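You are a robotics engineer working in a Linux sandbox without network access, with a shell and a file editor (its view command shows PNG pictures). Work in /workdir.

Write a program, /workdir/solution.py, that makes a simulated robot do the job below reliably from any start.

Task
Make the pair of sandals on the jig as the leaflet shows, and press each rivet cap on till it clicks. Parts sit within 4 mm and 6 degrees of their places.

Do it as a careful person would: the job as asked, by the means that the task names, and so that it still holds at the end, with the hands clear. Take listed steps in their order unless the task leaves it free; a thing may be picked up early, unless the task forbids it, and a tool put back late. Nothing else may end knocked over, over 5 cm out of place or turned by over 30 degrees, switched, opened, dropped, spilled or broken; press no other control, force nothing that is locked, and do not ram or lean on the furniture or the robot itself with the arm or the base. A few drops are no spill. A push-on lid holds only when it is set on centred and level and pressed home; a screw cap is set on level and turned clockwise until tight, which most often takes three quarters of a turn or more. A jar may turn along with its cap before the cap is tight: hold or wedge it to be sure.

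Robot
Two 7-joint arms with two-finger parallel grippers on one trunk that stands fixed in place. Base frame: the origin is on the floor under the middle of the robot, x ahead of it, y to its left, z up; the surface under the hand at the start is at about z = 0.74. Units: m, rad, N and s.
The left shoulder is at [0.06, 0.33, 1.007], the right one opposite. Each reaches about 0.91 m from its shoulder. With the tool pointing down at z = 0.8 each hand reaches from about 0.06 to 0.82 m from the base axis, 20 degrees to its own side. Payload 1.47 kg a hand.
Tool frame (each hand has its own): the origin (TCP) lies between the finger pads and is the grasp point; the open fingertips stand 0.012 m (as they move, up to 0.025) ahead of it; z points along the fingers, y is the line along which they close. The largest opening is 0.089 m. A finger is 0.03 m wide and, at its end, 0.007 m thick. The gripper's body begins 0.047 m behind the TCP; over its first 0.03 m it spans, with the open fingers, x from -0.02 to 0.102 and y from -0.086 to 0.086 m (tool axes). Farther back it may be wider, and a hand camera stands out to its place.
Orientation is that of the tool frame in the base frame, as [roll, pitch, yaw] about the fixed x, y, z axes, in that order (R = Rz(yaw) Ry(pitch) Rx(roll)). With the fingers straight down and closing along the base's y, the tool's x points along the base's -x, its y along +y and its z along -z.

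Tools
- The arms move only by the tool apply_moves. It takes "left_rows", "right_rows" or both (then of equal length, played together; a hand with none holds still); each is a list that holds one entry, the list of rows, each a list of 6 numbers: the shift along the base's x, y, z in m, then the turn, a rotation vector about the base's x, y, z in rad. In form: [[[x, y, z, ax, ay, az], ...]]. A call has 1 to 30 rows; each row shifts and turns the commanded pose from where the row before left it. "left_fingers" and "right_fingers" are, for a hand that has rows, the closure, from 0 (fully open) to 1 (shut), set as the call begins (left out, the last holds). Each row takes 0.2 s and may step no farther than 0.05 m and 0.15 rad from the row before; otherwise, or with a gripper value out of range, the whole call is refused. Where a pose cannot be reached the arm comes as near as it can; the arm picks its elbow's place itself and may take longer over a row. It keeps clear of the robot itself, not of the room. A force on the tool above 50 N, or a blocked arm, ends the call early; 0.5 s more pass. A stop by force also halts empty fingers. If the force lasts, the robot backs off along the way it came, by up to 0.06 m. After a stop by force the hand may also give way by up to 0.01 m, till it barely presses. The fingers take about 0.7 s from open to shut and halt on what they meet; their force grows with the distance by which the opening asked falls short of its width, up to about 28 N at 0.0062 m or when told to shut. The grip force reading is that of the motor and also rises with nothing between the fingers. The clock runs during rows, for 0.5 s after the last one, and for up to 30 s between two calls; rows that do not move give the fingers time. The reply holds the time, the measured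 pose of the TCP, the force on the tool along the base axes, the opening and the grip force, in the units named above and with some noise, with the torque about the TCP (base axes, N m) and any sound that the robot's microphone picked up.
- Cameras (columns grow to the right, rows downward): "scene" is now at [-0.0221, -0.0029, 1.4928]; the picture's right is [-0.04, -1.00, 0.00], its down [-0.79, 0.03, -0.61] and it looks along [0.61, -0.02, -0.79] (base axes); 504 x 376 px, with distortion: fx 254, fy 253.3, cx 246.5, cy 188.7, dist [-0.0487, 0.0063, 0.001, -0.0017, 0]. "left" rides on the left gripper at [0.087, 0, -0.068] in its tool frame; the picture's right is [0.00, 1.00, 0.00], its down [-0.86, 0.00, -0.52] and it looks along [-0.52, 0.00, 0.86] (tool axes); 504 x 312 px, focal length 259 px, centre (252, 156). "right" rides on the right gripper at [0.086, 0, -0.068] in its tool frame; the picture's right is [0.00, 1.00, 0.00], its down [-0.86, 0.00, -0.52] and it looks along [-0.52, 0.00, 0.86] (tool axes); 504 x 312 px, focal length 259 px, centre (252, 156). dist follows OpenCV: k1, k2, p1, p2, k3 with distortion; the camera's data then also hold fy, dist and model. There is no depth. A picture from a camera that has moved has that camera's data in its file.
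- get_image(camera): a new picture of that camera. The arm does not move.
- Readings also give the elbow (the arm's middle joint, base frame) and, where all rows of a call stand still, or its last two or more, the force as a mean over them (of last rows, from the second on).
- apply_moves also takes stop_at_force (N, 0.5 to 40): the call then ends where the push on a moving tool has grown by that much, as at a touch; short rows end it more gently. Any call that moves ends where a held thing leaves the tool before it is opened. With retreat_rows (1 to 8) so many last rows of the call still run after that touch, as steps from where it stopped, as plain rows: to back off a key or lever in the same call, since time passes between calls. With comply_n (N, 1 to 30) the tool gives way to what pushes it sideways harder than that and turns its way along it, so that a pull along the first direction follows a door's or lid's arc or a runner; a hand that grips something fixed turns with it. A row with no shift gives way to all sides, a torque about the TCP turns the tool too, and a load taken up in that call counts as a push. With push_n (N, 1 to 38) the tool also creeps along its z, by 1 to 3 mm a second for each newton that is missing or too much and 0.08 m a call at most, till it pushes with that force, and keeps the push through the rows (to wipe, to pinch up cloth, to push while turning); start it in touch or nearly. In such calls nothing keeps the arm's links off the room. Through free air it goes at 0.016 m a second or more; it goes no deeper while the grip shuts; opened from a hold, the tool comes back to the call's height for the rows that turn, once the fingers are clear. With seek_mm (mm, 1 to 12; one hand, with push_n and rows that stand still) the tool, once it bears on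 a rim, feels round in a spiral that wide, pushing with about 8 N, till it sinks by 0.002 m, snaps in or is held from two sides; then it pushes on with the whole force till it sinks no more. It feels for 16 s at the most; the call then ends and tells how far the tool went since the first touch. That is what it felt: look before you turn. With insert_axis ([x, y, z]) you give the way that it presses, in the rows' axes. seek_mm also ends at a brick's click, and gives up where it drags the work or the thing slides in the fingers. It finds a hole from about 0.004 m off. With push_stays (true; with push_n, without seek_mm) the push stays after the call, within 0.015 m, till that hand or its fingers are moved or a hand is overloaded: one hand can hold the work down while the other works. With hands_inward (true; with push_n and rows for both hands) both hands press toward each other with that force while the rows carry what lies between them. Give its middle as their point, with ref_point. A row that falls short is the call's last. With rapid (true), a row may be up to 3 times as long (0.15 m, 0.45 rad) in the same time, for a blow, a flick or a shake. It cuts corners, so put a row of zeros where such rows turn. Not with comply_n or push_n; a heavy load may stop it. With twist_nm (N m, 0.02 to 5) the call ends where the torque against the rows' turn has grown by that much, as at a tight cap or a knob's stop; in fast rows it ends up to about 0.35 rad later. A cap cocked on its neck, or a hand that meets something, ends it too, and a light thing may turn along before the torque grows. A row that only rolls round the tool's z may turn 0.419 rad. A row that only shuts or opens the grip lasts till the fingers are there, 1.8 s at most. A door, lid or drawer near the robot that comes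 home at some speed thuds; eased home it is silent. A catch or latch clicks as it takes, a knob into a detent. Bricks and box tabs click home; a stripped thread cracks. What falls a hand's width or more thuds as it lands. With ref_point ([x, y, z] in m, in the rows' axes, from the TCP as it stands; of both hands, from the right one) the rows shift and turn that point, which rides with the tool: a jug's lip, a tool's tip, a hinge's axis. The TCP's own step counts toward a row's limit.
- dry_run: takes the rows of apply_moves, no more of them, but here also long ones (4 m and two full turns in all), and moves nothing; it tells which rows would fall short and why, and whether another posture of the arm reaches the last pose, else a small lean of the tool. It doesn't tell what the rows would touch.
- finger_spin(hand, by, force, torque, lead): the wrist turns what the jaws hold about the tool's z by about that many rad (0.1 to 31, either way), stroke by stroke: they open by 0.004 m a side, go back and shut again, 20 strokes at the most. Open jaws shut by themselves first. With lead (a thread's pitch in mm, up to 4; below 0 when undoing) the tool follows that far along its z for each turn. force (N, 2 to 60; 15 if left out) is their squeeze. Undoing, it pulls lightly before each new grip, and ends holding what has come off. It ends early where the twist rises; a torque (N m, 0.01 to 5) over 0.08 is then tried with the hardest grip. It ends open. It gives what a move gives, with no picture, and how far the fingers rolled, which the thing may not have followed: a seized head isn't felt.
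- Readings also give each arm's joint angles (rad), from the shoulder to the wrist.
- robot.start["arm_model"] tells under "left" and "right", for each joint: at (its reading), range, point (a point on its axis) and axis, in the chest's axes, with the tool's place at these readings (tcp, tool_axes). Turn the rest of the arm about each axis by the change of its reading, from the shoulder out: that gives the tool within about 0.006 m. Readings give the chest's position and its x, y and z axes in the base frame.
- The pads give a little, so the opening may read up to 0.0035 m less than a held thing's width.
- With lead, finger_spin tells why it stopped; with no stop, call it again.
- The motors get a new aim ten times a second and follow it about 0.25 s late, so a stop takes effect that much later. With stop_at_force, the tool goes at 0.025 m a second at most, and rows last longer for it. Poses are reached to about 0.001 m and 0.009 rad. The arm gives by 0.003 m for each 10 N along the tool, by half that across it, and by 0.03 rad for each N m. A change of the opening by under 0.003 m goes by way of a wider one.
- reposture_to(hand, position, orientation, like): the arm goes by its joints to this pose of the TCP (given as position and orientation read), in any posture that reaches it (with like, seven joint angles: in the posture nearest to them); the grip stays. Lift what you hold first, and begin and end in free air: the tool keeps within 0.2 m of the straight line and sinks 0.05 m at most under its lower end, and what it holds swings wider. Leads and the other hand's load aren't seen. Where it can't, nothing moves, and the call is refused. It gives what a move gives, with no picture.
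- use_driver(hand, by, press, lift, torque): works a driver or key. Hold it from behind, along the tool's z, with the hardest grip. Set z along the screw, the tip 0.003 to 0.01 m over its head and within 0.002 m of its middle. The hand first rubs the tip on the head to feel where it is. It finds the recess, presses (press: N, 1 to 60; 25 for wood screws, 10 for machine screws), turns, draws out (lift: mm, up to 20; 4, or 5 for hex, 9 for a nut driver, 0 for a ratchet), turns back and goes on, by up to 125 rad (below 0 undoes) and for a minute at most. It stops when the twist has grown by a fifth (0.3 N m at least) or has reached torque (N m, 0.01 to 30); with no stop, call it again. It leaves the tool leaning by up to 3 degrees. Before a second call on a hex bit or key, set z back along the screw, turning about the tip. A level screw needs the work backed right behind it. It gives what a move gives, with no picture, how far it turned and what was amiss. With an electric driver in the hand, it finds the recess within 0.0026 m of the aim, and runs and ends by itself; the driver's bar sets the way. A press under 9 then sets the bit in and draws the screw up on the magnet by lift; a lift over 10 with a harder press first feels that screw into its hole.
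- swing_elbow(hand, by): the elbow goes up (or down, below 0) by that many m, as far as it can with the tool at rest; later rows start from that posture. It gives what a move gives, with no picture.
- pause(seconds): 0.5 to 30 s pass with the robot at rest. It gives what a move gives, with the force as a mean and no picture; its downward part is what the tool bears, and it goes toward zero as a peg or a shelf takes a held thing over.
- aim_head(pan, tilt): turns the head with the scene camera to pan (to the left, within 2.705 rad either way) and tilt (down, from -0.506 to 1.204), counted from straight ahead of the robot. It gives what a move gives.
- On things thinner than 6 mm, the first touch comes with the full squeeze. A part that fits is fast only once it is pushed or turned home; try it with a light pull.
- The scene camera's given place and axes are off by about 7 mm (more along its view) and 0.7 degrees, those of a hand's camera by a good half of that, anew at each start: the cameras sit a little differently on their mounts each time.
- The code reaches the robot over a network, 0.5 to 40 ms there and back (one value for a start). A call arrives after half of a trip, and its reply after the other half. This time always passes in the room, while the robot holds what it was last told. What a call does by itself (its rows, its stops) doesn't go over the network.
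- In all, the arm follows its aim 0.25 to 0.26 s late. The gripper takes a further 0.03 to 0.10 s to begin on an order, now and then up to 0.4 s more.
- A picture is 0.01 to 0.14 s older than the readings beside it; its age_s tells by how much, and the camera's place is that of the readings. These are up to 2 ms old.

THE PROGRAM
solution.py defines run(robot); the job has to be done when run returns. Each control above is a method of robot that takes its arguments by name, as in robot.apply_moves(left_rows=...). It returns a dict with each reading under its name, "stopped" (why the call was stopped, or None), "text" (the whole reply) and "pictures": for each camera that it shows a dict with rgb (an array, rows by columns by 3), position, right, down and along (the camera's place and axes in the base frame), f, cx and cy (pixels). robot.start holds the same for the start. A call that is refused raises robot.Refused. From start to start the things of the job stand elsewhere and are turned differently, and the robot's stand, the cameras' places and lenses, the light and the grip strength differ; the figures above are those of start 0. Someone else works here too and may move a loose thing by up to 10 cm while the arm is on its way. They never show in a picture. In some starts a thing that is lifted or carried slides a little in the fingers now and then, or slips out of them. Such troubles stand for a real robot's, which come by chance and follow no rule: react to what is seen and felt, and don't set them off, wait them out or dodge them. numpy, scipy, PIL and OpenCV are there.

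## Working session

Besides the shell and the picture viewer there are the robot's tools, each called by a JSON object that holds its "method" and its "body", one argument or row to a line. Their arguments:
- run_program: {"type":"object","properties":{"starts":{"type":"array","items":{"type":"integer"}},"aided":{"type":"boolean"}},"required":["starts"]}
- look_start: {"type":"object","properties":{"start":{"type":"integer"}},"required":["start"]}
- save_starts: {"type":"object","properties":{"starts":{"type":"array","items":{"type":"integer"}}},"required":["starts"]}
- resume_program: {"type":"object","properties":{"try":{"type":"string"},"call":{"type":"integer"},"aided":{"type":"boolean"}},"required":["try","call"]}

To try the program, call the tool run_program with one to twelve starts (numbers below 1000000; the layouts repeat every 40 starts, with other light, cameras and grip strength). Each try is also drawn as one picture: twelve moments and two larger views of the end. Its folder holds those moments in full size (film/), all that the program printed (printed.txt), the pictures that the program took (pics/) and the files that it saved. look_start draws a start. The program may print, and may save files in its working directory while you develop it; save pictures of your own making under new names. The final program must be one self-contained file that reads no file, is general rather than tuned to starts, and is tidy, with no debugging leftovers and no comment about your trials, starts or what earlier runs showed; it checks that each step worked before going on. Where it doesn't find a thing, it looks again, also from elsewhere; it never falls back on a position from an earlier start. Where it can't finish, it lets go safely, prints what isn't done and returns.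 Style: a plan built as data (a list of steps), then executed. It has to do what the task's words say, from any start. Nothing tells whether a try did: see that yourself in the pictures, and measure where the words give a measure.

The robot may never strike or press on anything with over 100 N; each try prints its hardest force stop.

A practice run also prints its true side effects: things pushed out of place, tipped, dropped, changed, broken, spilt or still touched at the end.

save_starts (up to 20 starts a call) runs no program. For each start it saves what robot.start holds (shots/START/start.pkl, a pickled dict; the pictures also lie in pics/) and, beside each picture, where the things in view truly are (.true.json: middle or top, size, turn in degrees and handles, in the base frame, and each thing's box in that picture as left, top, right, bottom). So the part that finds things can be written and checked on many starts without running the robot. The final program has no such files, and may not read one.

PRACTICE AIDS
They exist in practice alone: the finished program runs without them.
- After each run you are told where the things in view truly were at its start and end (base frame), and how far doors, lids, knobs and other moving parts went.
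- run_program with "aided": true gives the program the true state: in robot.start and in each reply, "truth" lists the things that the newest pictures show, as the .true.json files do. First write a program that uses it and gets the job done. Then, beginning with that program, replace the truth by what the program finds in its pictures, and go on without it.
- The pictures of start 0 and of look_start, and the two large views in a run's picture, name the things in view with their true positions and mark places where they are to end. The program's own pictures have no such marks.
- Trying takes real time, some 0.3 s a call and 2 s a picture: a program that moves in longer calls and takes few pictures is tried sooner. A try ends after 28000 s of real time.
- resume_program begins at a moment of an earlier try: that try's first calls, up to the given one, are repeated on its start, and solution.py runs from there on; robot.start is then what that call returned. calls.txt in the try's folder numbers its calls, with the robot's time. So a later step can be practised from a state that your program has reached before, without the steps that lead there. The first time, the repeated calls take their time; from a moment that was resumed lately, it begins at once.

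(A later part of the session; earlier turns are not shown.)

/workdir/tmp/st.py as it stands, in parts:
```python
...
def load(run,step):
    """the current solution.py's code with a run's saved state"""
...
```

```bash
cd /workdir && cat src/find.py; sed -n 276,300p src/job.py
```

```text
from parts import *
from scipy import fft

# ---------------------------------------------------------------- finding things


class TopView:
    """Pictures laid out on a level plane, for finding flat outlines."""

    def __init__(self, views, corner, size, height, cell=0.003):
        self.corner, self.cell, self.height = np.array(corner[:2]), cell, height
        x, y = np.meshgrid(*(low + np.arange(0, length, cell) for low, length in zip(self.corner, size)))
        grid = np.stack([x, y, np.full_like(x, height)], -1)
        self.layers = []
        for view in views:
            pixels = view.project(grid)
            self.layers.append((view.sample(cv2.GaussianBlur(view.rgb, (0, 0), 0.6), pixels), view.shows(pixels)))

    def usual_colour(self):
        return np.median(np.concatenate([rgb[shown] for rgb, shown in self.layers]), 0)

    def slopes(self, tint):
        """The direction in which a tint grows, as a complex number of length 1 where it does so clearly."""
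        total, count = 0.0, 0.0
        for rgb, shown in self.layers:
            level = cv2.GaussianBlur(np.float32(TINTS[tint](rgb)), (0, 0), 1.0)
            down, right = np.gradient(level)
            shown = cv2.erode(np.uint8(shown), np.ones((5, 5)))
            total = total + shown * (right + 1j * down) / np.maximum(np.hypot(right, down), 0.04)
            count = count + shown
        return np.complex64(total / np.maximum(count, 1))

    def search(self, shape, tint, yaws, count=3):
        """The best places of a shape's upper outline, as poses."""
        rows = (shape.tints == tint) & (shape.first[:, 2] > 0.9)
        points, inward = shape.points[rows], -shape.second[rows]
        slopes = self.slopes(tint)
        size = [fft.next_fast_len(length + int(0.11 / self.cell)) for length in slopes.shape]
        spectrum, found = fft.fft2(slopes, size), []
        for yaw in yaws:
            R = about_z(yaw)
            column, row = np.round((points @ R.T)[:, :2] / self.cell).astype(int).T
            stencil = np.zeros(size, np.complex64)
            np.add.at(stencil, (row, column), (inward @ R.T)[:, :2] @ [1, 1j])
            scores = fft.ifft2(spectrum * fft.fft2(stencil).conj()).real[:len(slopes), :slopes.shape[1]]
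            place = np.unravel_index(scores.argmax(), scores.shape)
            origin = np.r_[self.corner + self.cell * np.array(place[::-1]), self.height - points[0, 2]]
            found.append((scores[place] / len(points), Pose(origin, R)))
        best = []
        for score, pose in sorted(found, key=lambda item: -item[0]):
            if score > 0.25 and len(best) < count and all(
                    np.linalg.norm(pose.p - other.p) > 0.02 or abs(wrap(pose.yaw - other.yaw)) > 0.4 for other in best):
                best.append(pose)
        return best


def find_jig(view, height):
    """The jig in a picture of the head camera, or None."""
    view.balance(WOOD / TopView([view], (0.35, -0.4), (0.35, 0.8), height).usual_colour())
    top = TopView([view], (0.15, -0.5), (0.8, 1.0), height)
    fits = [fit_pose([view], JIG, guess, np.r_[0.01, 0.01, 0.001, 0.002, 0.002, 0.05], (3, 2))
            for guess in top.search(JIG, "blue", np.radians(np.arange(-30, 31, 3)))]
    return max((fit for fit in fits if fit[1] > 0.45), key=lambda fit: fit[1], default=(None,))[0]


def white_balance(views, jig):
    """The gains that give the board round the jig the colour of wood."""
    x, y = np.meshgrid(np.arange(-0.19, 0.12, 0.005), np.arange(-0.2, 0.2, 0.005))
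    points = jig(np.stack([x, y, np.full_like(x, -JIG_HEIGHT)], -1)[(x < -0.15) | (np.abs(y) > 0.16)])
    colours = np.concatenate([view.sample(view.raw, pixels)[view.shows(pixels)]
                              for view in views for pixels in [view.project(points)]])
    gains = WOOD / np.median(colours / (colours[:, 1:2] + 1), 0)
    return gains / gains[1]


def calibrate(views, jig, height_doubt):
    """How a hand's camera sits on its mount and where the jig is, from several views of the jig."""
    shape, values = JIG, np.zeros(14)
    spread = np.r_[[0.005] * 3, [0.01] * 3, 0.004, 0.02, 0.02, height_doubt, 0.0005, 0.0005, 0.05, 0.0005]

    def misses(values):
        pose = jig.nudged(values[7:13])
        return np.concatenate([
            ((view.correct(values[:7]).project(pose(shape.points[index] + values[13] * shape.second[index])) - found)
             * normals).sum(1) for view, (index, found, normals, _) in zip(views, matches)])

    guesses = [fit_pose([view], shape, jig, np.r_[[0.02] * 3, 0.01, 0.01, 0.05], (24, 14, 8, 4))[0] for view in views]
    for reach in (6, 4, 2, 2):
        matches = [match_edges(view, shape, guess, min(reach, 3)) for view, guess in zip(views, guesses)]
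        weights = np.concatenate([match[3] for match in matches])
        values = solve(misses, weights, values, lambda values: values / spread, 8.0 if reach > 4 else 0.4 * reach, 4)
        guesses = [jig.nudged(values[7:13])] * len(views)
        share = np.sum(weights * ramp(np.abs(misses(values)), 1.6, 0.8)) / max(len(weights), 200)
    return values[:7], guesses[0], share


class Thing:
    """A part as it was seen; score tells how well the pictures bear that out, from 0 to 1."""

    def __init__(self, kind, pose, score=1.0):
        self.kind, self.pose, self.score = kind, pose, score
        self.shape, self.sort = SHAPES[kind], kind.split()[-1]

    @property
    def middle(self):
        return self.pose(self.shape.middle)

    @property
    def cloud(self):
        return self.pose(np.r_[self.shape.corners, self.shape.points[::2]])

    def covers(self, view, point):
        outline = cv2.convexHull(np.float32(view.project(self.pose(self.shape.corners))))
        return cv2.pointPolygonTest(outline, tuple(view.project(point)), False) > 0

    def same_as(self, other):
        reach = {"cap": 0.011, "strap": 0.04}.get(self.sort, 0.06)
        alike = self.kind == other.kind or (self.sort == other.sort and self.sort != "strap")
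        return alike and np.linalg.norm(self.middle - other.middle) < reach


def is_upright(thing):
    return thing.pose.tilt < 0.75


def cap_lift(cap):
    """How high the middle of a cap is over what it rests on."""
    return CAP_WALL / 2 if is_upright(cap) else CAP_HEIGHT - CAP_WALL / 2 if cap.pose.tilt > 2.4 else CAP_RADIUS


def rise_to_rest(cap, jig):
    """By how much a cap would have to rise to rest on the table, the board or the jig, whichever is nearest."""
    floors = jig.p[2] - np.array([0, JIG_HEIGHT, JIG_HEIGHT + BOARD_HEIGHT])
    return min(floors + cap_lift(cap) - cap.pose.p[2], key=abs)


def distinct(things):
    kept = []
    for thing in sorted(things, key=lambda thing: -thing.score):
        if not any(thing.same_as(other) for other in kept):
            kept.append(thing)
    return kept


def colour_map(view, kind):
    return view.likeness[kind] * view.clear


def patches(view, kind, jig, around, reach):
    """The patches of a kind's colour and size near a place: each as a point just over the table."""
    lift, least, most = (CAP_HEIGHT / 2, 5e-5, 3.5e-4) if kind == "cap" else (0.015, 1.5e-4, 6e-3)
    _, labels, stats, middles = cv2.connectedComponentsWithStats(
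        cv2.morphologyEx(np.uint8(colour_map(view, kind) > 0.45), cv2.MORPH_OPEN, disc(3)))
    cut = set(np.r_[labels[0], labels[:, 0], labels[:, -1]]) | {0}
    for label in set(np.flatnonzero(stats[:, cv2.CC_STAT_AREA] > 15)) - cut:
        point = view.on_level(middles[label], jig.p[2] - JIG_HEIGHT + lift)
        point = view.on_level(middles[label], floor_under(jig, point) + lift)
        area = stats[label, cv2.CC_STAT_AREA] * (view.eye.inv()(point)[2] / view.focal[0]) ** 2
        if on_table(jig, point) and least < area < most and np.abs(point - around)[:2].max() < reach:
            yield point


def overlap(view, kind, pose):
    """The pixels of a part's silhouette that have its colour, and those that should or should not have it."""
    inside = SHAPES[kind].silhouette(view, pose)
    if not inside.any():
        return np.zeros(2)
    left, top, width, height = cv2.boundingRect(inside)
    box = np.s_[max(top - 5, 0):top + height + 5, max(left - 5, 0):left + width + 5]
    inside, likeness = inside[box], colour_map(view, kind)[box]
    around = cv2.dilate(inside, np.ones((9, 9))) - inside
    return np.array([(likeness * inside).sum(), (inside * view.clear[box]).sum() + (likeness * around).sum()])


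def fitted(kind, views, guess, reaches=(7, 4, 3, 2, 2)):
    """Fit a part to the views from a guess. One view alone leaves its height close to the guess."""
    shape, sort = SHAPES[kind], kind.split()[-1]
    depth = 0.004 if len(views) > 1 else 0.0003 if sort == "cap" else 0.002
    tilt = {"cap": 0.02, "strap": 0.15}.get(sort, 0.05)
    pose, score = fit_pose(views, shape, guess, np.r_[0.005, 0.005, depth, tilt, tilt, 0.2], reaches)
    if sort in ("cap", "strap"):
        agreed, total = sum(overlap(view, kind, pose) for view in views)
        score = np.sqrt(score * agreed / (total + 10))
    if sort == "strap":
        score *= 1 - 0.3 * ramp(min(pose.tilt - 0.4, abs(pose.tilt - np.pi / 2)), 0.12, 0.4)
    shown = np.any([view.shows(view.project(pose(shape.points))) for view in views], 0).mean()
    return Thing(kind, pose, float(score * ramp(shown, 0.2, 0.75)))


def agreement(thing, view):
    """How well one view shows a part where it is thought to be, from 0 to 1."""
    index, found, normals, weights = match_edges(view, thing.shape, thing.pose, 2)
    misses = ((view.project(thing.pose(thing.shape.points[index])) - found) * normals).sum(1)
    return float(np.sum(weights * ramp(np.abs(misses), 2.2, 1.2)) / max(len(index), 10))


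def flat_guesses(kind, views, jig, around, reach):
    """For each place where the outline fits, the heights at which the part may lie there."""
    top = TopView(views, around - reach - 0.1, [2 * reach + 0.2] * 2, jig.p[2] - JIG_HEIGHT + 0.01, 0.0035)
    for pose in top.search(SHAPES[kind], "black" if "sole" in kind else "cream", np.radians(np.arange(0, 360, 4))):
        sight = pose.p - views[-1].eye.p
        rise = round(float(floor_under(jig, pose.p) - jig.p[2] + JIG_HEIGHT), 4)
        rises = [rise] + [rise + SOLE_HEIGHT] * (rise > 0 and "footbed" in kind) + [0.0] * (rise < 0)
        if on_table(jig, pose.p):
            yield [pose.shifted(sight * rise / sight[2]) for rise in rises]


def strap_guesses(kind, views, jig, point):
    """The ways of standing, leaning or lying whose outlines best cover the leather round a point."""
    view, shape = views[-1], SHAPES[kind]
    evidence = np.float32(2 * colour_map(view, kind) - view.clear)
    slack, guesses = int(0.035 * view.focal[0] / np.linalg.norm(point - view.eye.p)), []
    padded = np.pad(evidence, slack)
    for lean, count in ((0.0, 18), (0.4, 36), (np.pi / 2, 36)):
        trials = []
        for yaw in np.radians(10) * np.arange(count):
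            R = about_z(yaw) @ turn([0, lean, 0])
            pose = Pose(point - R @ shape.middle, R)
            pose = pose.raised(floor_under(jig, point) - pose(shape.corners)[:, 2].min())
            inside = shape.silhouette(view, pose)
            left, top, width, height = cv2.boundingRect(inside)
            if width:
                cover = cv2.matchTemplate(padded[top:top + height + 2 * slack, left:left + width + 2 * slack],
                                          np.float32(inside[top:top + height, left:left + width]), cv2.TM_CCORR)
                _, score, _, shift = cv2.minMaxLoc(cover)
                middle = pose(shape.middle)
                moved = view.on_level(view.project(middle) + shift - slack, middle[2])
                trials.append((score, pose.shifted(moved - middle)))
        guesses += [pose for _, pose in sorted(trials, key=lambda trial: -trial[0])[:2]]
    return guesses


def cap_at(views, jig, point):
    """The cap at a point. Standing and lying look much alike, so the height on which the views agree counts too."""
    pixel = views[-1].project(point)
    line = np.array([views[-1].on_level(pixel, z) for z in jig.p[2] + np.arange(-0.028, 0.04, 0.001)])
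    agreed = sum(view.sample(cv2.blur(colour_map(view, "cap"), (19, 19)), view.project(line)) for view in views[:-1])
    point = line[(agreed - 3 * np.abs(line[:, 2] - point[2])).argmax()]
    lying = [Pose(point, about_z(yaw) @ turn([0, np.pi / 2, 0])) for yaw in np.radians(np.arange(0, 180, 20))]
    lying.sort(key=lambda pose: -np.divide(*sum(overlap(each, "cap", pose) + [0, 1] for each in views)))
    return max((fitted("cap", views, pose) for pose in [Pose(point)] + lying[:2]),
               key=lambda cap: cap.score - 30 * min(abs(rise_to_rest(cap, jig)), 0.003) * (len(views) > 1))


def best_fit(kind, views, guesses):
    """The best fit from any of the guesses. A middling one may be caught on wrong edges, so it is shaken."""
    best = max((fitted(kind, views, pose) for pose in guesses), key=lambda thing: thing.score)
    if 0.4 < best.score < (0.75 if best.sort == "strap" else 0.85):
        sight = unit(best.middle - views[-1].eye.p)
        shakes = np.r_[np.c_[np.zeros((2, 3)), 0.12 * np.eye(3)[:2]], [np.r_[0.007 * sight, 0, 0, 0]]]
        shaken = [fitted(kind, views, best.pose.nudged(shake), (4, 3, 2, 2)) for shake in np.r_[shakes, -shakes]]
        best = max([best] + shaken, key=lambda thing: thing.score)
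    return best


def find(kind, views, jig, around, reach, known=()):
    """The parts of a kind near a place, the surest first. The last view leads, the others bear it out."""
    sort, things = kind.split()[-1], []
    if sort in ("sole", "footbed"):
        things = [best_fit(kind, views, group) for group in flat_guesses(kind, views, jig, around, reach)]
        return distinct(thing for thing in things if thing.score > 0.55)
    for point in patches(views[-1], kind, jig, around, reach):
        if not any(thing.covers(views[-1], point) for thing in [*known, *things] if thing.score > 0.55):
            others = [view for view in views[:-1] if view.shows(view.project([point]))[0]]
            others.sort(key=lambda view: -np.linalg.norm(view.eye.p - point))
            some = others[-2:] + views[-1:]
            if sort == "cap":
                things.append(cap_at(some, jig, point))
            elif guesses := strap_guesses(kind, some, jig, point):
                things.append(best_fit(kind, some, guesses))
    return distinct(thing for thing in things if thing.score > (0.3 if sort == "cap" else 0.42))

    def take(self, move):
        hand, grasp = move.hand, move.grasp
        hand.go(self.hover(move), opening=grasp.opening)
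        hand.go(self.hover(move).raised(-0.01))
        blocked = hand.move(grasp.tool, pace=0.005, stop_at_force=6, rest=1)["stopped"]
        if blocked and hand.pose.p[2] > grasp.tool.p[2] + 0.002:
            raise Trouble(f"the fingers met something on their way down to the {move.thing.kind}")
        hand.send([STILL] * 4, opening=0.0)
        if abs(hand.opening - grasp.width) > (0.0045 if grasp.use == "shift" else min(0.004, 0.14 * grasp.width)):
            hand.send([STILL] * 3, opening=grasp.opening)
            raise Trouble(f"the fingers did not close on the {move.thing.kind} as they should")
        self.loose.remove(move.thing)
        place = (hand.pose.inv() @ grasp.tool @ grasp.hold).p
        self.held = Held(move, Pose([place[0], grasp.hold.p[1], place[2]], grasp.hold.R))
        hand.go(grasp.tool.raised(0.02), pace=0.01)
        self.held.look()
        if move.to_seat and not self.held.measured:
            raise Trouble(f"the {self.held.kind} does not sit in the fingers as it should")

    def carry(self, goal):
        """Bring the held thing over a pose, in a straight line and no higher than it has to go."""
        hand, start = self.held.hand, self.held.hand.aim
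        q, cost = hand.clear_postures(goal.raised(0.04))
        if not len(q):
```

```bash
cd /workdir && ./L 034_start47 | awk '/== cap 2 of the left/,/== cap 3 of the left/' | cut -c1-330; ./L 034_start47 | grep -E "^survey|^==" | tail -32 | cut -c1-900 | uniq | head -30
```

```text
== cap 2 of the left sandal (step 13, call 344, cpu 78)
      bore [0. 0. 1.] [array([], dtype=float64), array([-0.37])]
   seen cap 0.86 [0.3588 0.2415 0.7438] tilt 0  None
      bore [0.   0.01 1.  ] [array([], dtype=float64), array([-0.34, -0.06])]
   seen cap 0.91 [0.3586 0.2417 0.7438] tilt 0 confirmed [1.0, 0.96]
move left cap seat [0.633 0.066 0.818]
   held cap 1.0 [-0.3 -0.  -0.   0.   4.4 -0. ] [-8.8 -0.  25.4]
TROUBLE the cap slipped out of the fingers
   state 50 (at 50, call 357, cpu 82)
survey [('cap', 0.81, [0.366, 0.052, 0.744], 0), ('cap', 0.81, [0.381, -0.025, 0.744], 0), ('cap', 0.75, [0.405, 0.208, 0.752], 0), ('cap', 0.75, [0.407, 0.172, 0.752], 0
      bore [ 0. -0.  1.] [array([], dtype=float64), array([-0.26])]
   seen cap 0.85 [0.4049 0.2074 0.7528] tilt 0  None
      bore [ 0. -0.  1.] [array([], dtype=float64), array([-0.25, -0.07])]
   seen cap 0.8 [0.4049 0.208  0.7528] tilt 0 confirmed [0.87, 0.98]
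move left cap seat [0.633 0.066 0.818]
   held cap 1.0 [-0.4 -0.  -0.3  0.   3.7 -0. ] [-8.3 -0.  23.3]
   held cap 0.91 [-0.2  0.   0.3  0.   3.5  0. ] [-8.5 -0.  23.6]
   jig [ 0.3  0.   0.  -0.  -0.   0.1] 1.0
   held cap 0.99 [ 0.  -0.1 -0.2  0.  -0.9 -0. ] [-8.5 -0.1 23.3]
   jig [-0.1 -0.  -0.  -0.  -0.  -0.1] 1.0
   inserted [-0.9  0. ] [ 0.4  0.5  0.5 -2.5 -1.2  4.3]
   pressed [ 0.2  0.5 -1.1 -2.5 -1.2  4.3] ['snap']
== cap 3 of the left sandal (step 14, call 410, cpu 90)
== look over the parts (step 3, call 42, cpu 6)
survey [('right footbed', 1.0, [0.65, -0.326, 0.755], 0), ('left footbed', 0.98, [0.572, 0.45, 0.754], 0), ('left sole', 0.93, [0.6, 0.26, 0.763], 0), ('right sole', 0.91
== left sole on the left sandal (step 4, call 62, cpu 23)
== right sole on the right sandal (step 5, call 86, cpu 26)
== left footbed on the left sandal (step 6, call 109, cpu 28)
== right footbed on the right sandal (step 7, call 137, cpu 31)
== red strap on the left sandal (step 8, call 162, cpu 33)
== red strap on the right sandal (step 9, call 187, cpu 38)
== brown strap on the left sandal (step 10, call 214, cpu 42)
== brown strap on the right sandal (step 11, call 241, cpu 46)
== cap 1 of the left sandal (step 12, call 272, cpu 49)
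== cap 2 of the left sandal (step 13, call 344, cpu 78)
survey [('cap', 0.81, [0.366, 0.052, 0.744], 0), ('cap', 0.81, [0.381, -0.025, 0.744], 0), ('cap', 0.75, [0.405, 0.208, 0.752], 0), ('cap', 0.75, [0.407, 0.172, 0.752], 0
== cap 3 of the left sandal (step 14, call 410, cpu 90)
survey [('cap', 0.81, [0.365, 0.052, 0.743], 0), ('cap', 0.78, [0.538, -0.233, 0.753], 0), ('cap', 0.75, [0.407, 0.172, 0.752], 0), ('cap', 0.74, [0.38, -0.026, 0.743], 0
== cap 4 of the left sandal (step 15, call 456, cpu 97)
survey [('cap', 0.81, [0.365, 0.051, 0.742], 0), ('cap', 0.77, [0.538, -0.233, 0.751], 0), ('cap', 0.77, [0.38, -0.026, 0.743], 0), ('cap', 0.7, [0.438, -0.058, 0.753], 0
== cap 1 of the right sandal (step 16, call 502, cpu 106)
survey [('cap', 0.81, [0.381, -0.026, 0.744], 0), ('cap', 0.75, [0.538, -0.232, 0.753], 0), ('cap', 0.72, [0.438, -0.058, 0.752], 0)]
== cap 2 of the right sandal (step 17, call 544, cpu 113)
survey [('cap', 0.72, [0.438, -0.057, 0.752], 0), ('cap', 0.69, [0.383, -0.027, 0.747], 0)]
== cap 3 of the right sandal (step 18, call 588, cpu 120)
survey [('cap', 0.82, [0.381, -0.025, 0.744], 0)]
== cap 4 of the right sandal (step 19, call 634, cpu 126)
survey []
```

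```bash
cd /workdir && awk '/== cap 2 of the left/,/survey/' runs/034_start47/log.txt | cut -c1-220 | sed -n 8,60p; ls runs/034_start47/film
```

```text
   t502.5 apply l n6 p[0.356  0.236  0.7944] w0.0398 f[-0.2 -0.4  0.4] q[ 0.3 -0.2  0.1  2.8  0.   0.5 -1.7] {'left_fingers': 0.551}  
   [pic v078 left]
      bore [0.   0.01 1.  ] [array([], dtype=float64), array([-0.34, -0.06])]
   seen cap 0.91 [0.3586 0.2417 0.7438] tilt 0 confirmed [1.0, 0.96]
move left cap seat [0.633 0.066 0.818]
   t504.0 apply l n2 p[0.3559 0.2363 0.7934] w0.0246 f[-0.5 -0.5 -0.2] q[ 0.3 -0.2  0.   2.8  0.   0.5 -1.7] {'left_fingers': 0.721}  
   t505.0 apply l n2 p[0.3551 0.2347 0.784 ] w0.0246 f[-0.6 -0.6  0.7] q[ 0.3 -0.1  0.1  2.8  0.   0.5 -1.7]   
   t506.5 apply l n5 p[0.3555 0.2339 0.7686] w0.0246 f[ 0.2 -0.9  0. ] q[ 0.3 -0.1  0.1  2.8  0.   0.4 -1.6] {'stop_at_force': 6}  
   t508.0 apply l n4 p[0.3554 0.2339 0.7691] w0.0129 f[-0.6  0.5  1.1] q[ 0.3 -0.1  0.1  2.8  0.   0.4 -1.6] {'left_fingers': 1.0}  
   t509.2 apply l n3 p[0.3552 0.2351 0.7879] w0.0129 f[ 0.1 -0.1 -0.5] q[ 0.3 -0.1  0.1  2.8  0.   0.5 -1.7]   
   [pic v079 left]
   held cap 1.0 [-0.3 -0.  -0.   0.   4.4 -0. ] [-8.8 -0.  25.4]
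   t513.2 apply l n17 p[0.6121 0.079  0.8758] w0.0005 f[-1.1 -0.7 -1. ] q[ 0.4  0.5  0.1  1.6 -0.1  1.  -1.1]  stopped in row 17 (left hand): the held thing left the tool; the commanded pose is now the measured one {'sto
TROUBLE the cap slipped out of the fingers
   state 50 (at 50, call 357, cpu 82)
   t514.9 apply l n1 p[0.6136 0.0796 0.8854] w0.0005 f[ 0.6 -0.4 -1. ] q[ 0.4  0.5  0.1  1.5 -0.1  1.1 -1.1]   
   t516.9 repos l n0 p[0.5617 0.3043 0.8842] w0.0005 f[-0.1 -0.2 -0.2] q[ 0.1  0.2  0.   2.  -0.   0.9 -1.5]   
   t519.0 apply l n4 p[0.5609 0.3044 0.7894] w0.0005 f[-0.5  0.7  0.1] q[ 0.   0.4  0.   2.1 -0.   0.7 -1.5]   
   t520.4 apply l n2 p[0.5609 0.3045 0.7894] w0.0218 f[ 0.  -0.1  0. ] q[ 0.   0.4  0.   2.1 -0.   0.7 -1.5] {'left_fingers': 0.75}  
   t521.5 apply l n2 p[0.5609 0.3045 0.7894] w0.0447 f[-0.1  0.5  0.5] q[ 0.   0.4  0.   2.1 -0.   0.7 -1.5] {'left_fingers': 0.5}  
   t522.6 apply l n2 p[0.5609 0.3045 0.7894] w0.0669 f[ 0.2 -0.8  0.3] q[ 0.   0.4  0.   2.1 -0.   0.7 -1.5] {'left_fingers': 0.25}  
   t523.8 apply l n2 p[0.5609 0.3045 0.7894] w0.0887 f[ 0.6  0.8 -0.4] q[ 0.   0.4  0.   2.1 -0.   0.7 -1.5] {'left_fingers': 0.0}  
   t524.9 apply l n3 p[0.5602 0.3041 0.8813] w0.0887 f[-0.8 -0.4  0.1] q[ 0.   0.2  0.   2.1 -0.   0.9 -1.5]   
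   t528.6 repos l n0 p[0.5909 0.2006 1.0038] w0.0887 f[0.5 0.  0.4] q[ 0.3  0.  -0.   2.  -0.3  0.9  0.9]   
   t529.5 apply l n2 p[0.5909 0.201  1.0037] w0.0887 f[ 0.3 -0.4  0.5] q[ 0.3  0.  -0.   2.  -0.3  0.9  0.9] {'left_fingers': 0.0}  
   [pic v080 left]
   t531.3 repos l n0 p[0.4811 0.2659 1.0036] w0.0887 f[-0.4  0.2  0.7] q[ 0.2 -0.3  0.   2.3 -0.1  1.   0.7]   
   t532.3 apply l n2 p[0.4811 0.2659 1.0038] w0.0887 f[-0.2  0.2 -0.4] q[ 0.2 -0.3  0.   2.3 -0.1  1.   0.7] {'left_fingers': 0.0}  
   [pic v081 left]
   t534.4 repos l n0 p[0.4813 0.1066 1.0039] w0.0887 f[ 0.6 -0.6  0.4] q[ 0.6 -0.1  0.   2.1 -0.2  1.1  1. ]   
   t536.1 apply l n2 p[0.4812 0.1066 1.0039] w0.0887 f[0.1 0.1 0. ] q[ 0.6 -0.1  0.   2.1 -0.2  1.1  1. ] {'left_fingers': 0.0}  
   [pic v082 left]
   t540.3 repos l n0 p[0.3004 0.6557 1.0089] w0.0887 f[-0.3  1.5  0. ] q[-0.9 -0.2 -0.   2.2 -0.   1.2 -0.9]   
   t541.2 apply l n2 p[0.3005 0.6556 1.0089] w0.0887 f[-0.5  0.7 -0.5] q[-0.9 -0.2 -0.   2.2 -0.   1.2 -0.9]   
   t544.2 repos r n0 p[ 0.5902 -0.0891  1.0046] w0.0888 f[-0.2  0.3  0.1] q[ 0.5  0.2  0.   1.8 -0.3  1.   1.1]   
   t545.1 apply r n2 p[ 0.5902 -0.0891  1.0046] w0.0888 f[-0.7 -0.3  1. ] q[ 0.5  0.2  0.   1.8 -0.3  1.   1.1] {'right_fingers': 0.0}  
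   [pic v083 right]
   t547.4 repos r n0 p[ 0.4809 -0.1535  1.0046] w0.0888 f[ 0.3 -0.3  0.8] q[ 0.  -0.2  0.4  2.2 -0.1  1.   0.9]   
   t548.3 apply r n2 p[ 0.481  -0.1536  1.0045] w0.0888 f[ 0.3 -0.1  0.3] q[ 0.  -0.2  0.4  2.2 -0.1  1.   0.9] {'right_fingers': 0.0}  
   [pic v084 right]
   t550.5 repos r n0 p[0.4804 0.006  1.0045] w0.0888 f[-0.5  1.2 -0.4] q[ 0.5  0.1  0.2  1.8 -0.2  1.1  1.3]   
   t552.2 apply r n2 p[0.4805 0.0066 1.0044] w0.0888 f[ 0.1 -0.9  0.7] q[ 0.5  0.1  0.2  1.8 -0.2  1.1  1.3] {'right_fingers': 0.0}  
   [pic v085 right]
survey [('cap', 0.81, [0.366, 0.052, 0.744], 0), ('cap', 0.81, [0.381, -0.025, 0.744], 0), ('cap', 0.75, [0.405, 0.208, 0.752], 0), ('cap', 0.75, [0.407, 0.172, 0.752], 0), ('cap', 0.75, [0.538, -0.232, 0.753], 0), ('cap
00_0s.png
01_42s.png
02_87s.png
03_133s.png
04_189s.png
05_262s.png
06_363s.png
07_504s.png
08_694s.png
09_811s.png
10_949s.png
11_1087s.png
```

View /workdir/runs/034_start47/film.png

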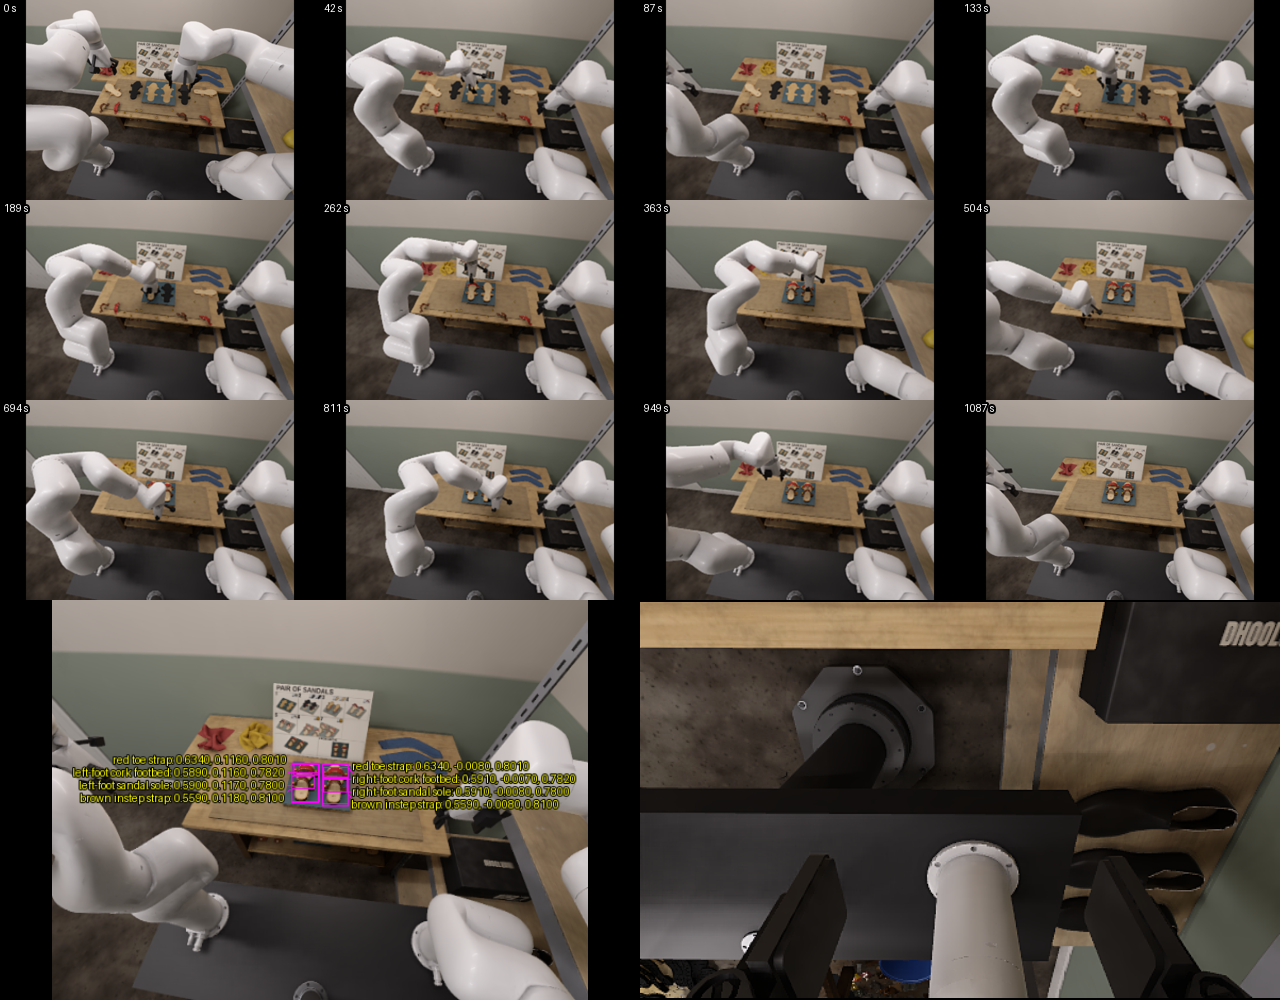

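```bash
cd /workdir && cat tmp/dev.py | head -40; cat > tmp/x.py <<'EOF'
import pickle,cv2,numpy as np,glob
d='runs/034_start47/'
ims=[]
for n in (79,80,81,82,83,85):
    pic=pickle.load(open(d+f'v{n:03d}.pkl','rb'))[0]
    ims.append(np.uint8(pic['rgb']))
im=np.vstack([np.hstack(ims[i:i+2]) for i in (0,2,4)])
cv2.imwrite('tmp/a.png',cv2.resize(im,None,fx=1.3,fy=1.3,interpolation=cv2.INTER_CUBIC)[...,::-1])
EOF
python3 tmp/x.py; grep -n "stopped in row 17" runs/034_start47/log.txt | cut -c1-600
```

```text
import sys,pickle,glob,time; sys.path[:0]=['/workdir/src','/workdir/tmp']
from see import *
np.set_printoptions(precision=4,suppress=True,linewidth=170)
RUN='/workdir/runs/008_start0/'
def loadv(n,cal=None,run=RUN):
    pic,rd,tr=pickle.load(open(run+n+'.pkl','rb'))
    v=View(pic)
    h=min(('left','right'),key=lambda h:np.linalg.norm(np.array(rd[h+'_position'])-pic['position']))
    v.tool=Pose(rd[h+'_position'],Rotation.from_euler('xyz',rd[h+'_orientation']).as_matrix()); v.h=h; v.rd=rd
    if cal: v.correct(cal[h][0]).balance(cal[h][1])
    v.hide_fingers(v.tool,rd[h+'_width'])
    return v
def rect(v,F,x0,x1,y0,y1,res=0.0002):
    X,Y=np.meshgrid(np.arange(x0,x1,res),np.arange(y1,y0,-res))
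    uv=v.project(F(np.stack([X,Y,X*0],-1))).astype(np.float32)
    return cv2.remap(v.rgb,uv[...,0],uv[...,1],cv2.INTER_CUBIC)
def save(im,n='a'): cv2.imwrite(f'/workdir/tmp/{n}.png',np.clip(im,0,255).astype(np.uint8)[...,::-1])
def overlay(v,shape,pose,sc=3,pad=15,reach=2,size=None):
    i,px,n=visible_edges(v,shape,pose); _,fd,_,w=match_edges(v,shape,pose,reach)
    a=v.project(pose(shape.points)); lo=np.maximum(a.min(0)-pad,0).astype(int); hi=np.minimum(a.max(0)+pad,v.rgb.shape[1::-1]).astype(int)
    if (hi<=lo+2).any(): return np.zeros((size or 10,size or 10,3),np.uint8)
    if size: sc=size/(hi-lo).max()
    c=v.rgb*(0.7+0.3*v.clear[...,None])+(1-v.clear[...,None])*[0,0,40]
    im=cv2.resize(np.clip(c[lo[1]:hi[1],lo[0]:hi[0]],0,255).astype(np.uint8),None,fx=sc,fy=sc,interpolation=cv2.INTER_CUBIC)
    for p,f,ww in zip(px,fd,w): cv2.circle(im,tuple(np.round(((p-lo+0.5)*sc-0.5)*16).astype(int)),22,(0,255,0) if ww>0.5 and np.linalg.norm(p-f)<1.2 else (255,0,255),-1,cv2.LINE_AA,4)
    return im
def tile(ims,cols):
    h=max(i.shape[0] for i in ims); w=max(i.shape[1] for i in ims)
    M=np.zeros((h*((len(ims)+cols-1)//cols),w*cols,3),np.float32)
    for k,i in enumerate(ims): M[k//cols*h:k//cols*h+i.shape[0],k%cols*w:k%cols*w+i.shape[1]]=i
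    return M
def contour(mask,x0,y1,res,pt):
    cs=cv2.findContours(mask.astype(np.uint8),cv2.RETR_LIST,cv2.CHAIN_APPROX_NONE)[0]
    cs=[np.c_[x0+c[:,0,0]*res,y1-c[:,0,1]*res] for c in cs if len(c)>300]
    cs=[c for c in cs if cv2.pointPolygonTest(np.float32(c),pt,False)>0]
    c=min(cs,key=len)
    return c if cv2.contourArea(np.float32(c),True)>0 else c[::-1]
def lv(run,n,raw=False):
    pic,rd,tr,cal,jig=pickle.load(open(f'/workdir/runs/{run}/v{n:03d}.pkl','rb'))
    v=View(pic); v.rd=rd; v.truth=tr
496:   t513.2 apply l n17 p[0.6121 0.079  0.8758] w0.0005 f[-1.1 -0.7 -1. ] q[ 0.4  0.5  0.1  1.6 -0.1  1.  -1.1]  stopped in row 17 (left hand): the held thing left the tool; the commanded pose is now the measured one {'stopped in row 17 (left hand)': 'the held thing left the tool; the commanded pose is now the measured one'}
```

View /workdir/tmp/a.png

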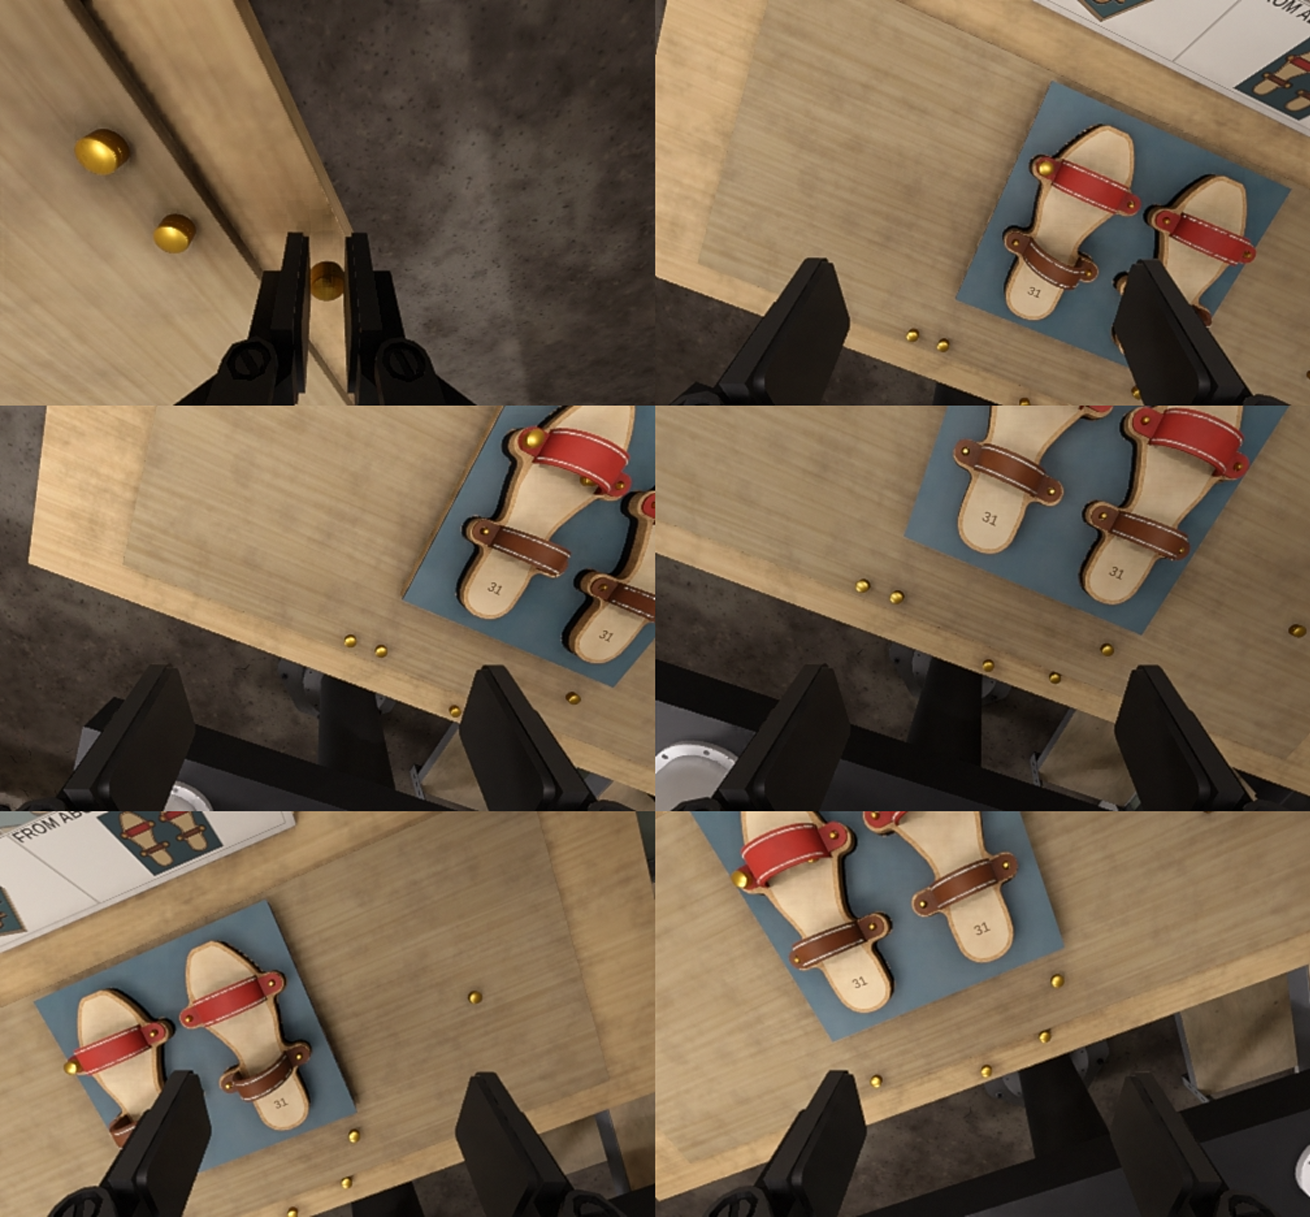

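```bash
cd /workdir && for d in runs/0[12-9]*_start*; do if [ -f $d/log.txt ] && grep -q "left the tool" $d/log.txt; then echo "### $d"; grep -n -B6 "left the tool" $d/log.txt | grep -E "move |left the tool|held " | cut -c1-150; fi; done 2>/dev/null | head -120; ls -d runs/0*_start* | wc -l
```

```text
### runs/019_start40
164-   held left footbed 1.0 [ 0.3  0.3  0.7  7.3 -1.2 -7.8] [65.7  0.3 26.7]
165:   t191.7 apply l n26 p[0.6565 0.1919 0.8259] w0.0000 f[-0.7 -2.   3.1] q[ 0.4  0.6 -0.3  1.6  0.2  0.9  1.3]  stopped in row 17 (left hand): the 
### runs/019_start49
125-   held right sole 0.92 [-0.4 -0.8  0.1 -4.5 -1.7 -2. ] [64.4 -0.8 28.7]
126:   t150.1 apply r n7 p[ 0.4763 -0.0734  0.8371] w0.0000 f[-1.4  0.3  0.9] q[ 0.5  0.2  0.1  2.1 -0.   0.8  0.6]  stopped in row 7 (right hand): th
219-   held right footbed 1.0 [-0.6 -0.9  0.4 -2.  -1.1 -1.7] [63.  -0.9 25.1]
220:   t226.4 apply r n13 p[ 0.4752 -0.0668  0.8348] w0.0000 f[-1.   1.5  0.5] q[ 0.3  0.3  0.3  2.1 -0.1  0.8  0.6]  stopped in row 13 (right hand): 
### runs/028_start56
165-   held left footbed 0.12 [ 2.2 -0.2  1.1 -3.1 25.1  2.1] [65.4 -0.2 25.3]
166:   t195.0 apply l n14 p[0.3865 0.393  0.7943] w0.0001 f[ 1.2 -0.9 -0.4] q[-0.2 -0.1 -0.   2.7  0.   0.5 -0.2]  stopped in row 2 (left hand): the h
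### runs/030_start43
206-move right right footbed aside [ 0.483 -0.254  0.776]
210:   t227.7 apply r n4 p[ 0.5346 -0.4039  0.7824] w0.0000 f[ 0.5  0.  -0.9] q[-0.2  0.3  0.1  2.2  0.2  0.6 -2.1] {'right_fingers': 1.0} stopped in 
### runs/030_start78
276-   held red strap 0.98 [  0.5   0.    0.9  13.1 -21.5  -0.5] [ 0.7  0.  42. ]
277:   t299.4 apply r n30 p[ 0.4446 -0.2274  0.8336] w0.0000 f[-0.2 -0.1 -0.4] q[ 0.1 -0.   0.1  2.5 -0.   0.7  2.2]  stopped in row 11 (right hand): 
615-   held cap 0.96 [-0.   0.1  0.7 -0.   2.6 -0. ] [-7.4  0.1 24.6]
616:   t648.9 apply r n10 p[ 0.5192 -0.1395  0.8619] w0.0001 f[-0.1 -0.3 -0.3] q[ 0.3  0.2  0.1  2.1 -0.   0.8  2. ]  stopped in row 8 (right hand): t
### runs/034_start47
495-   held cap 1.0 [-0.3 -0.  -0.   0.   4.4 -0. ] [-8.8 -0.  25.4]
496:   t513.2 apply l n17 p[0.6121 0.079  0.8758] w0.0005 f[-1.1 -0.7 -1. ] q[ 0.4  0.5  0.1  1.6 -0.1  1.  -1.1]  stopped in row 17 (left hand): the 
70
```

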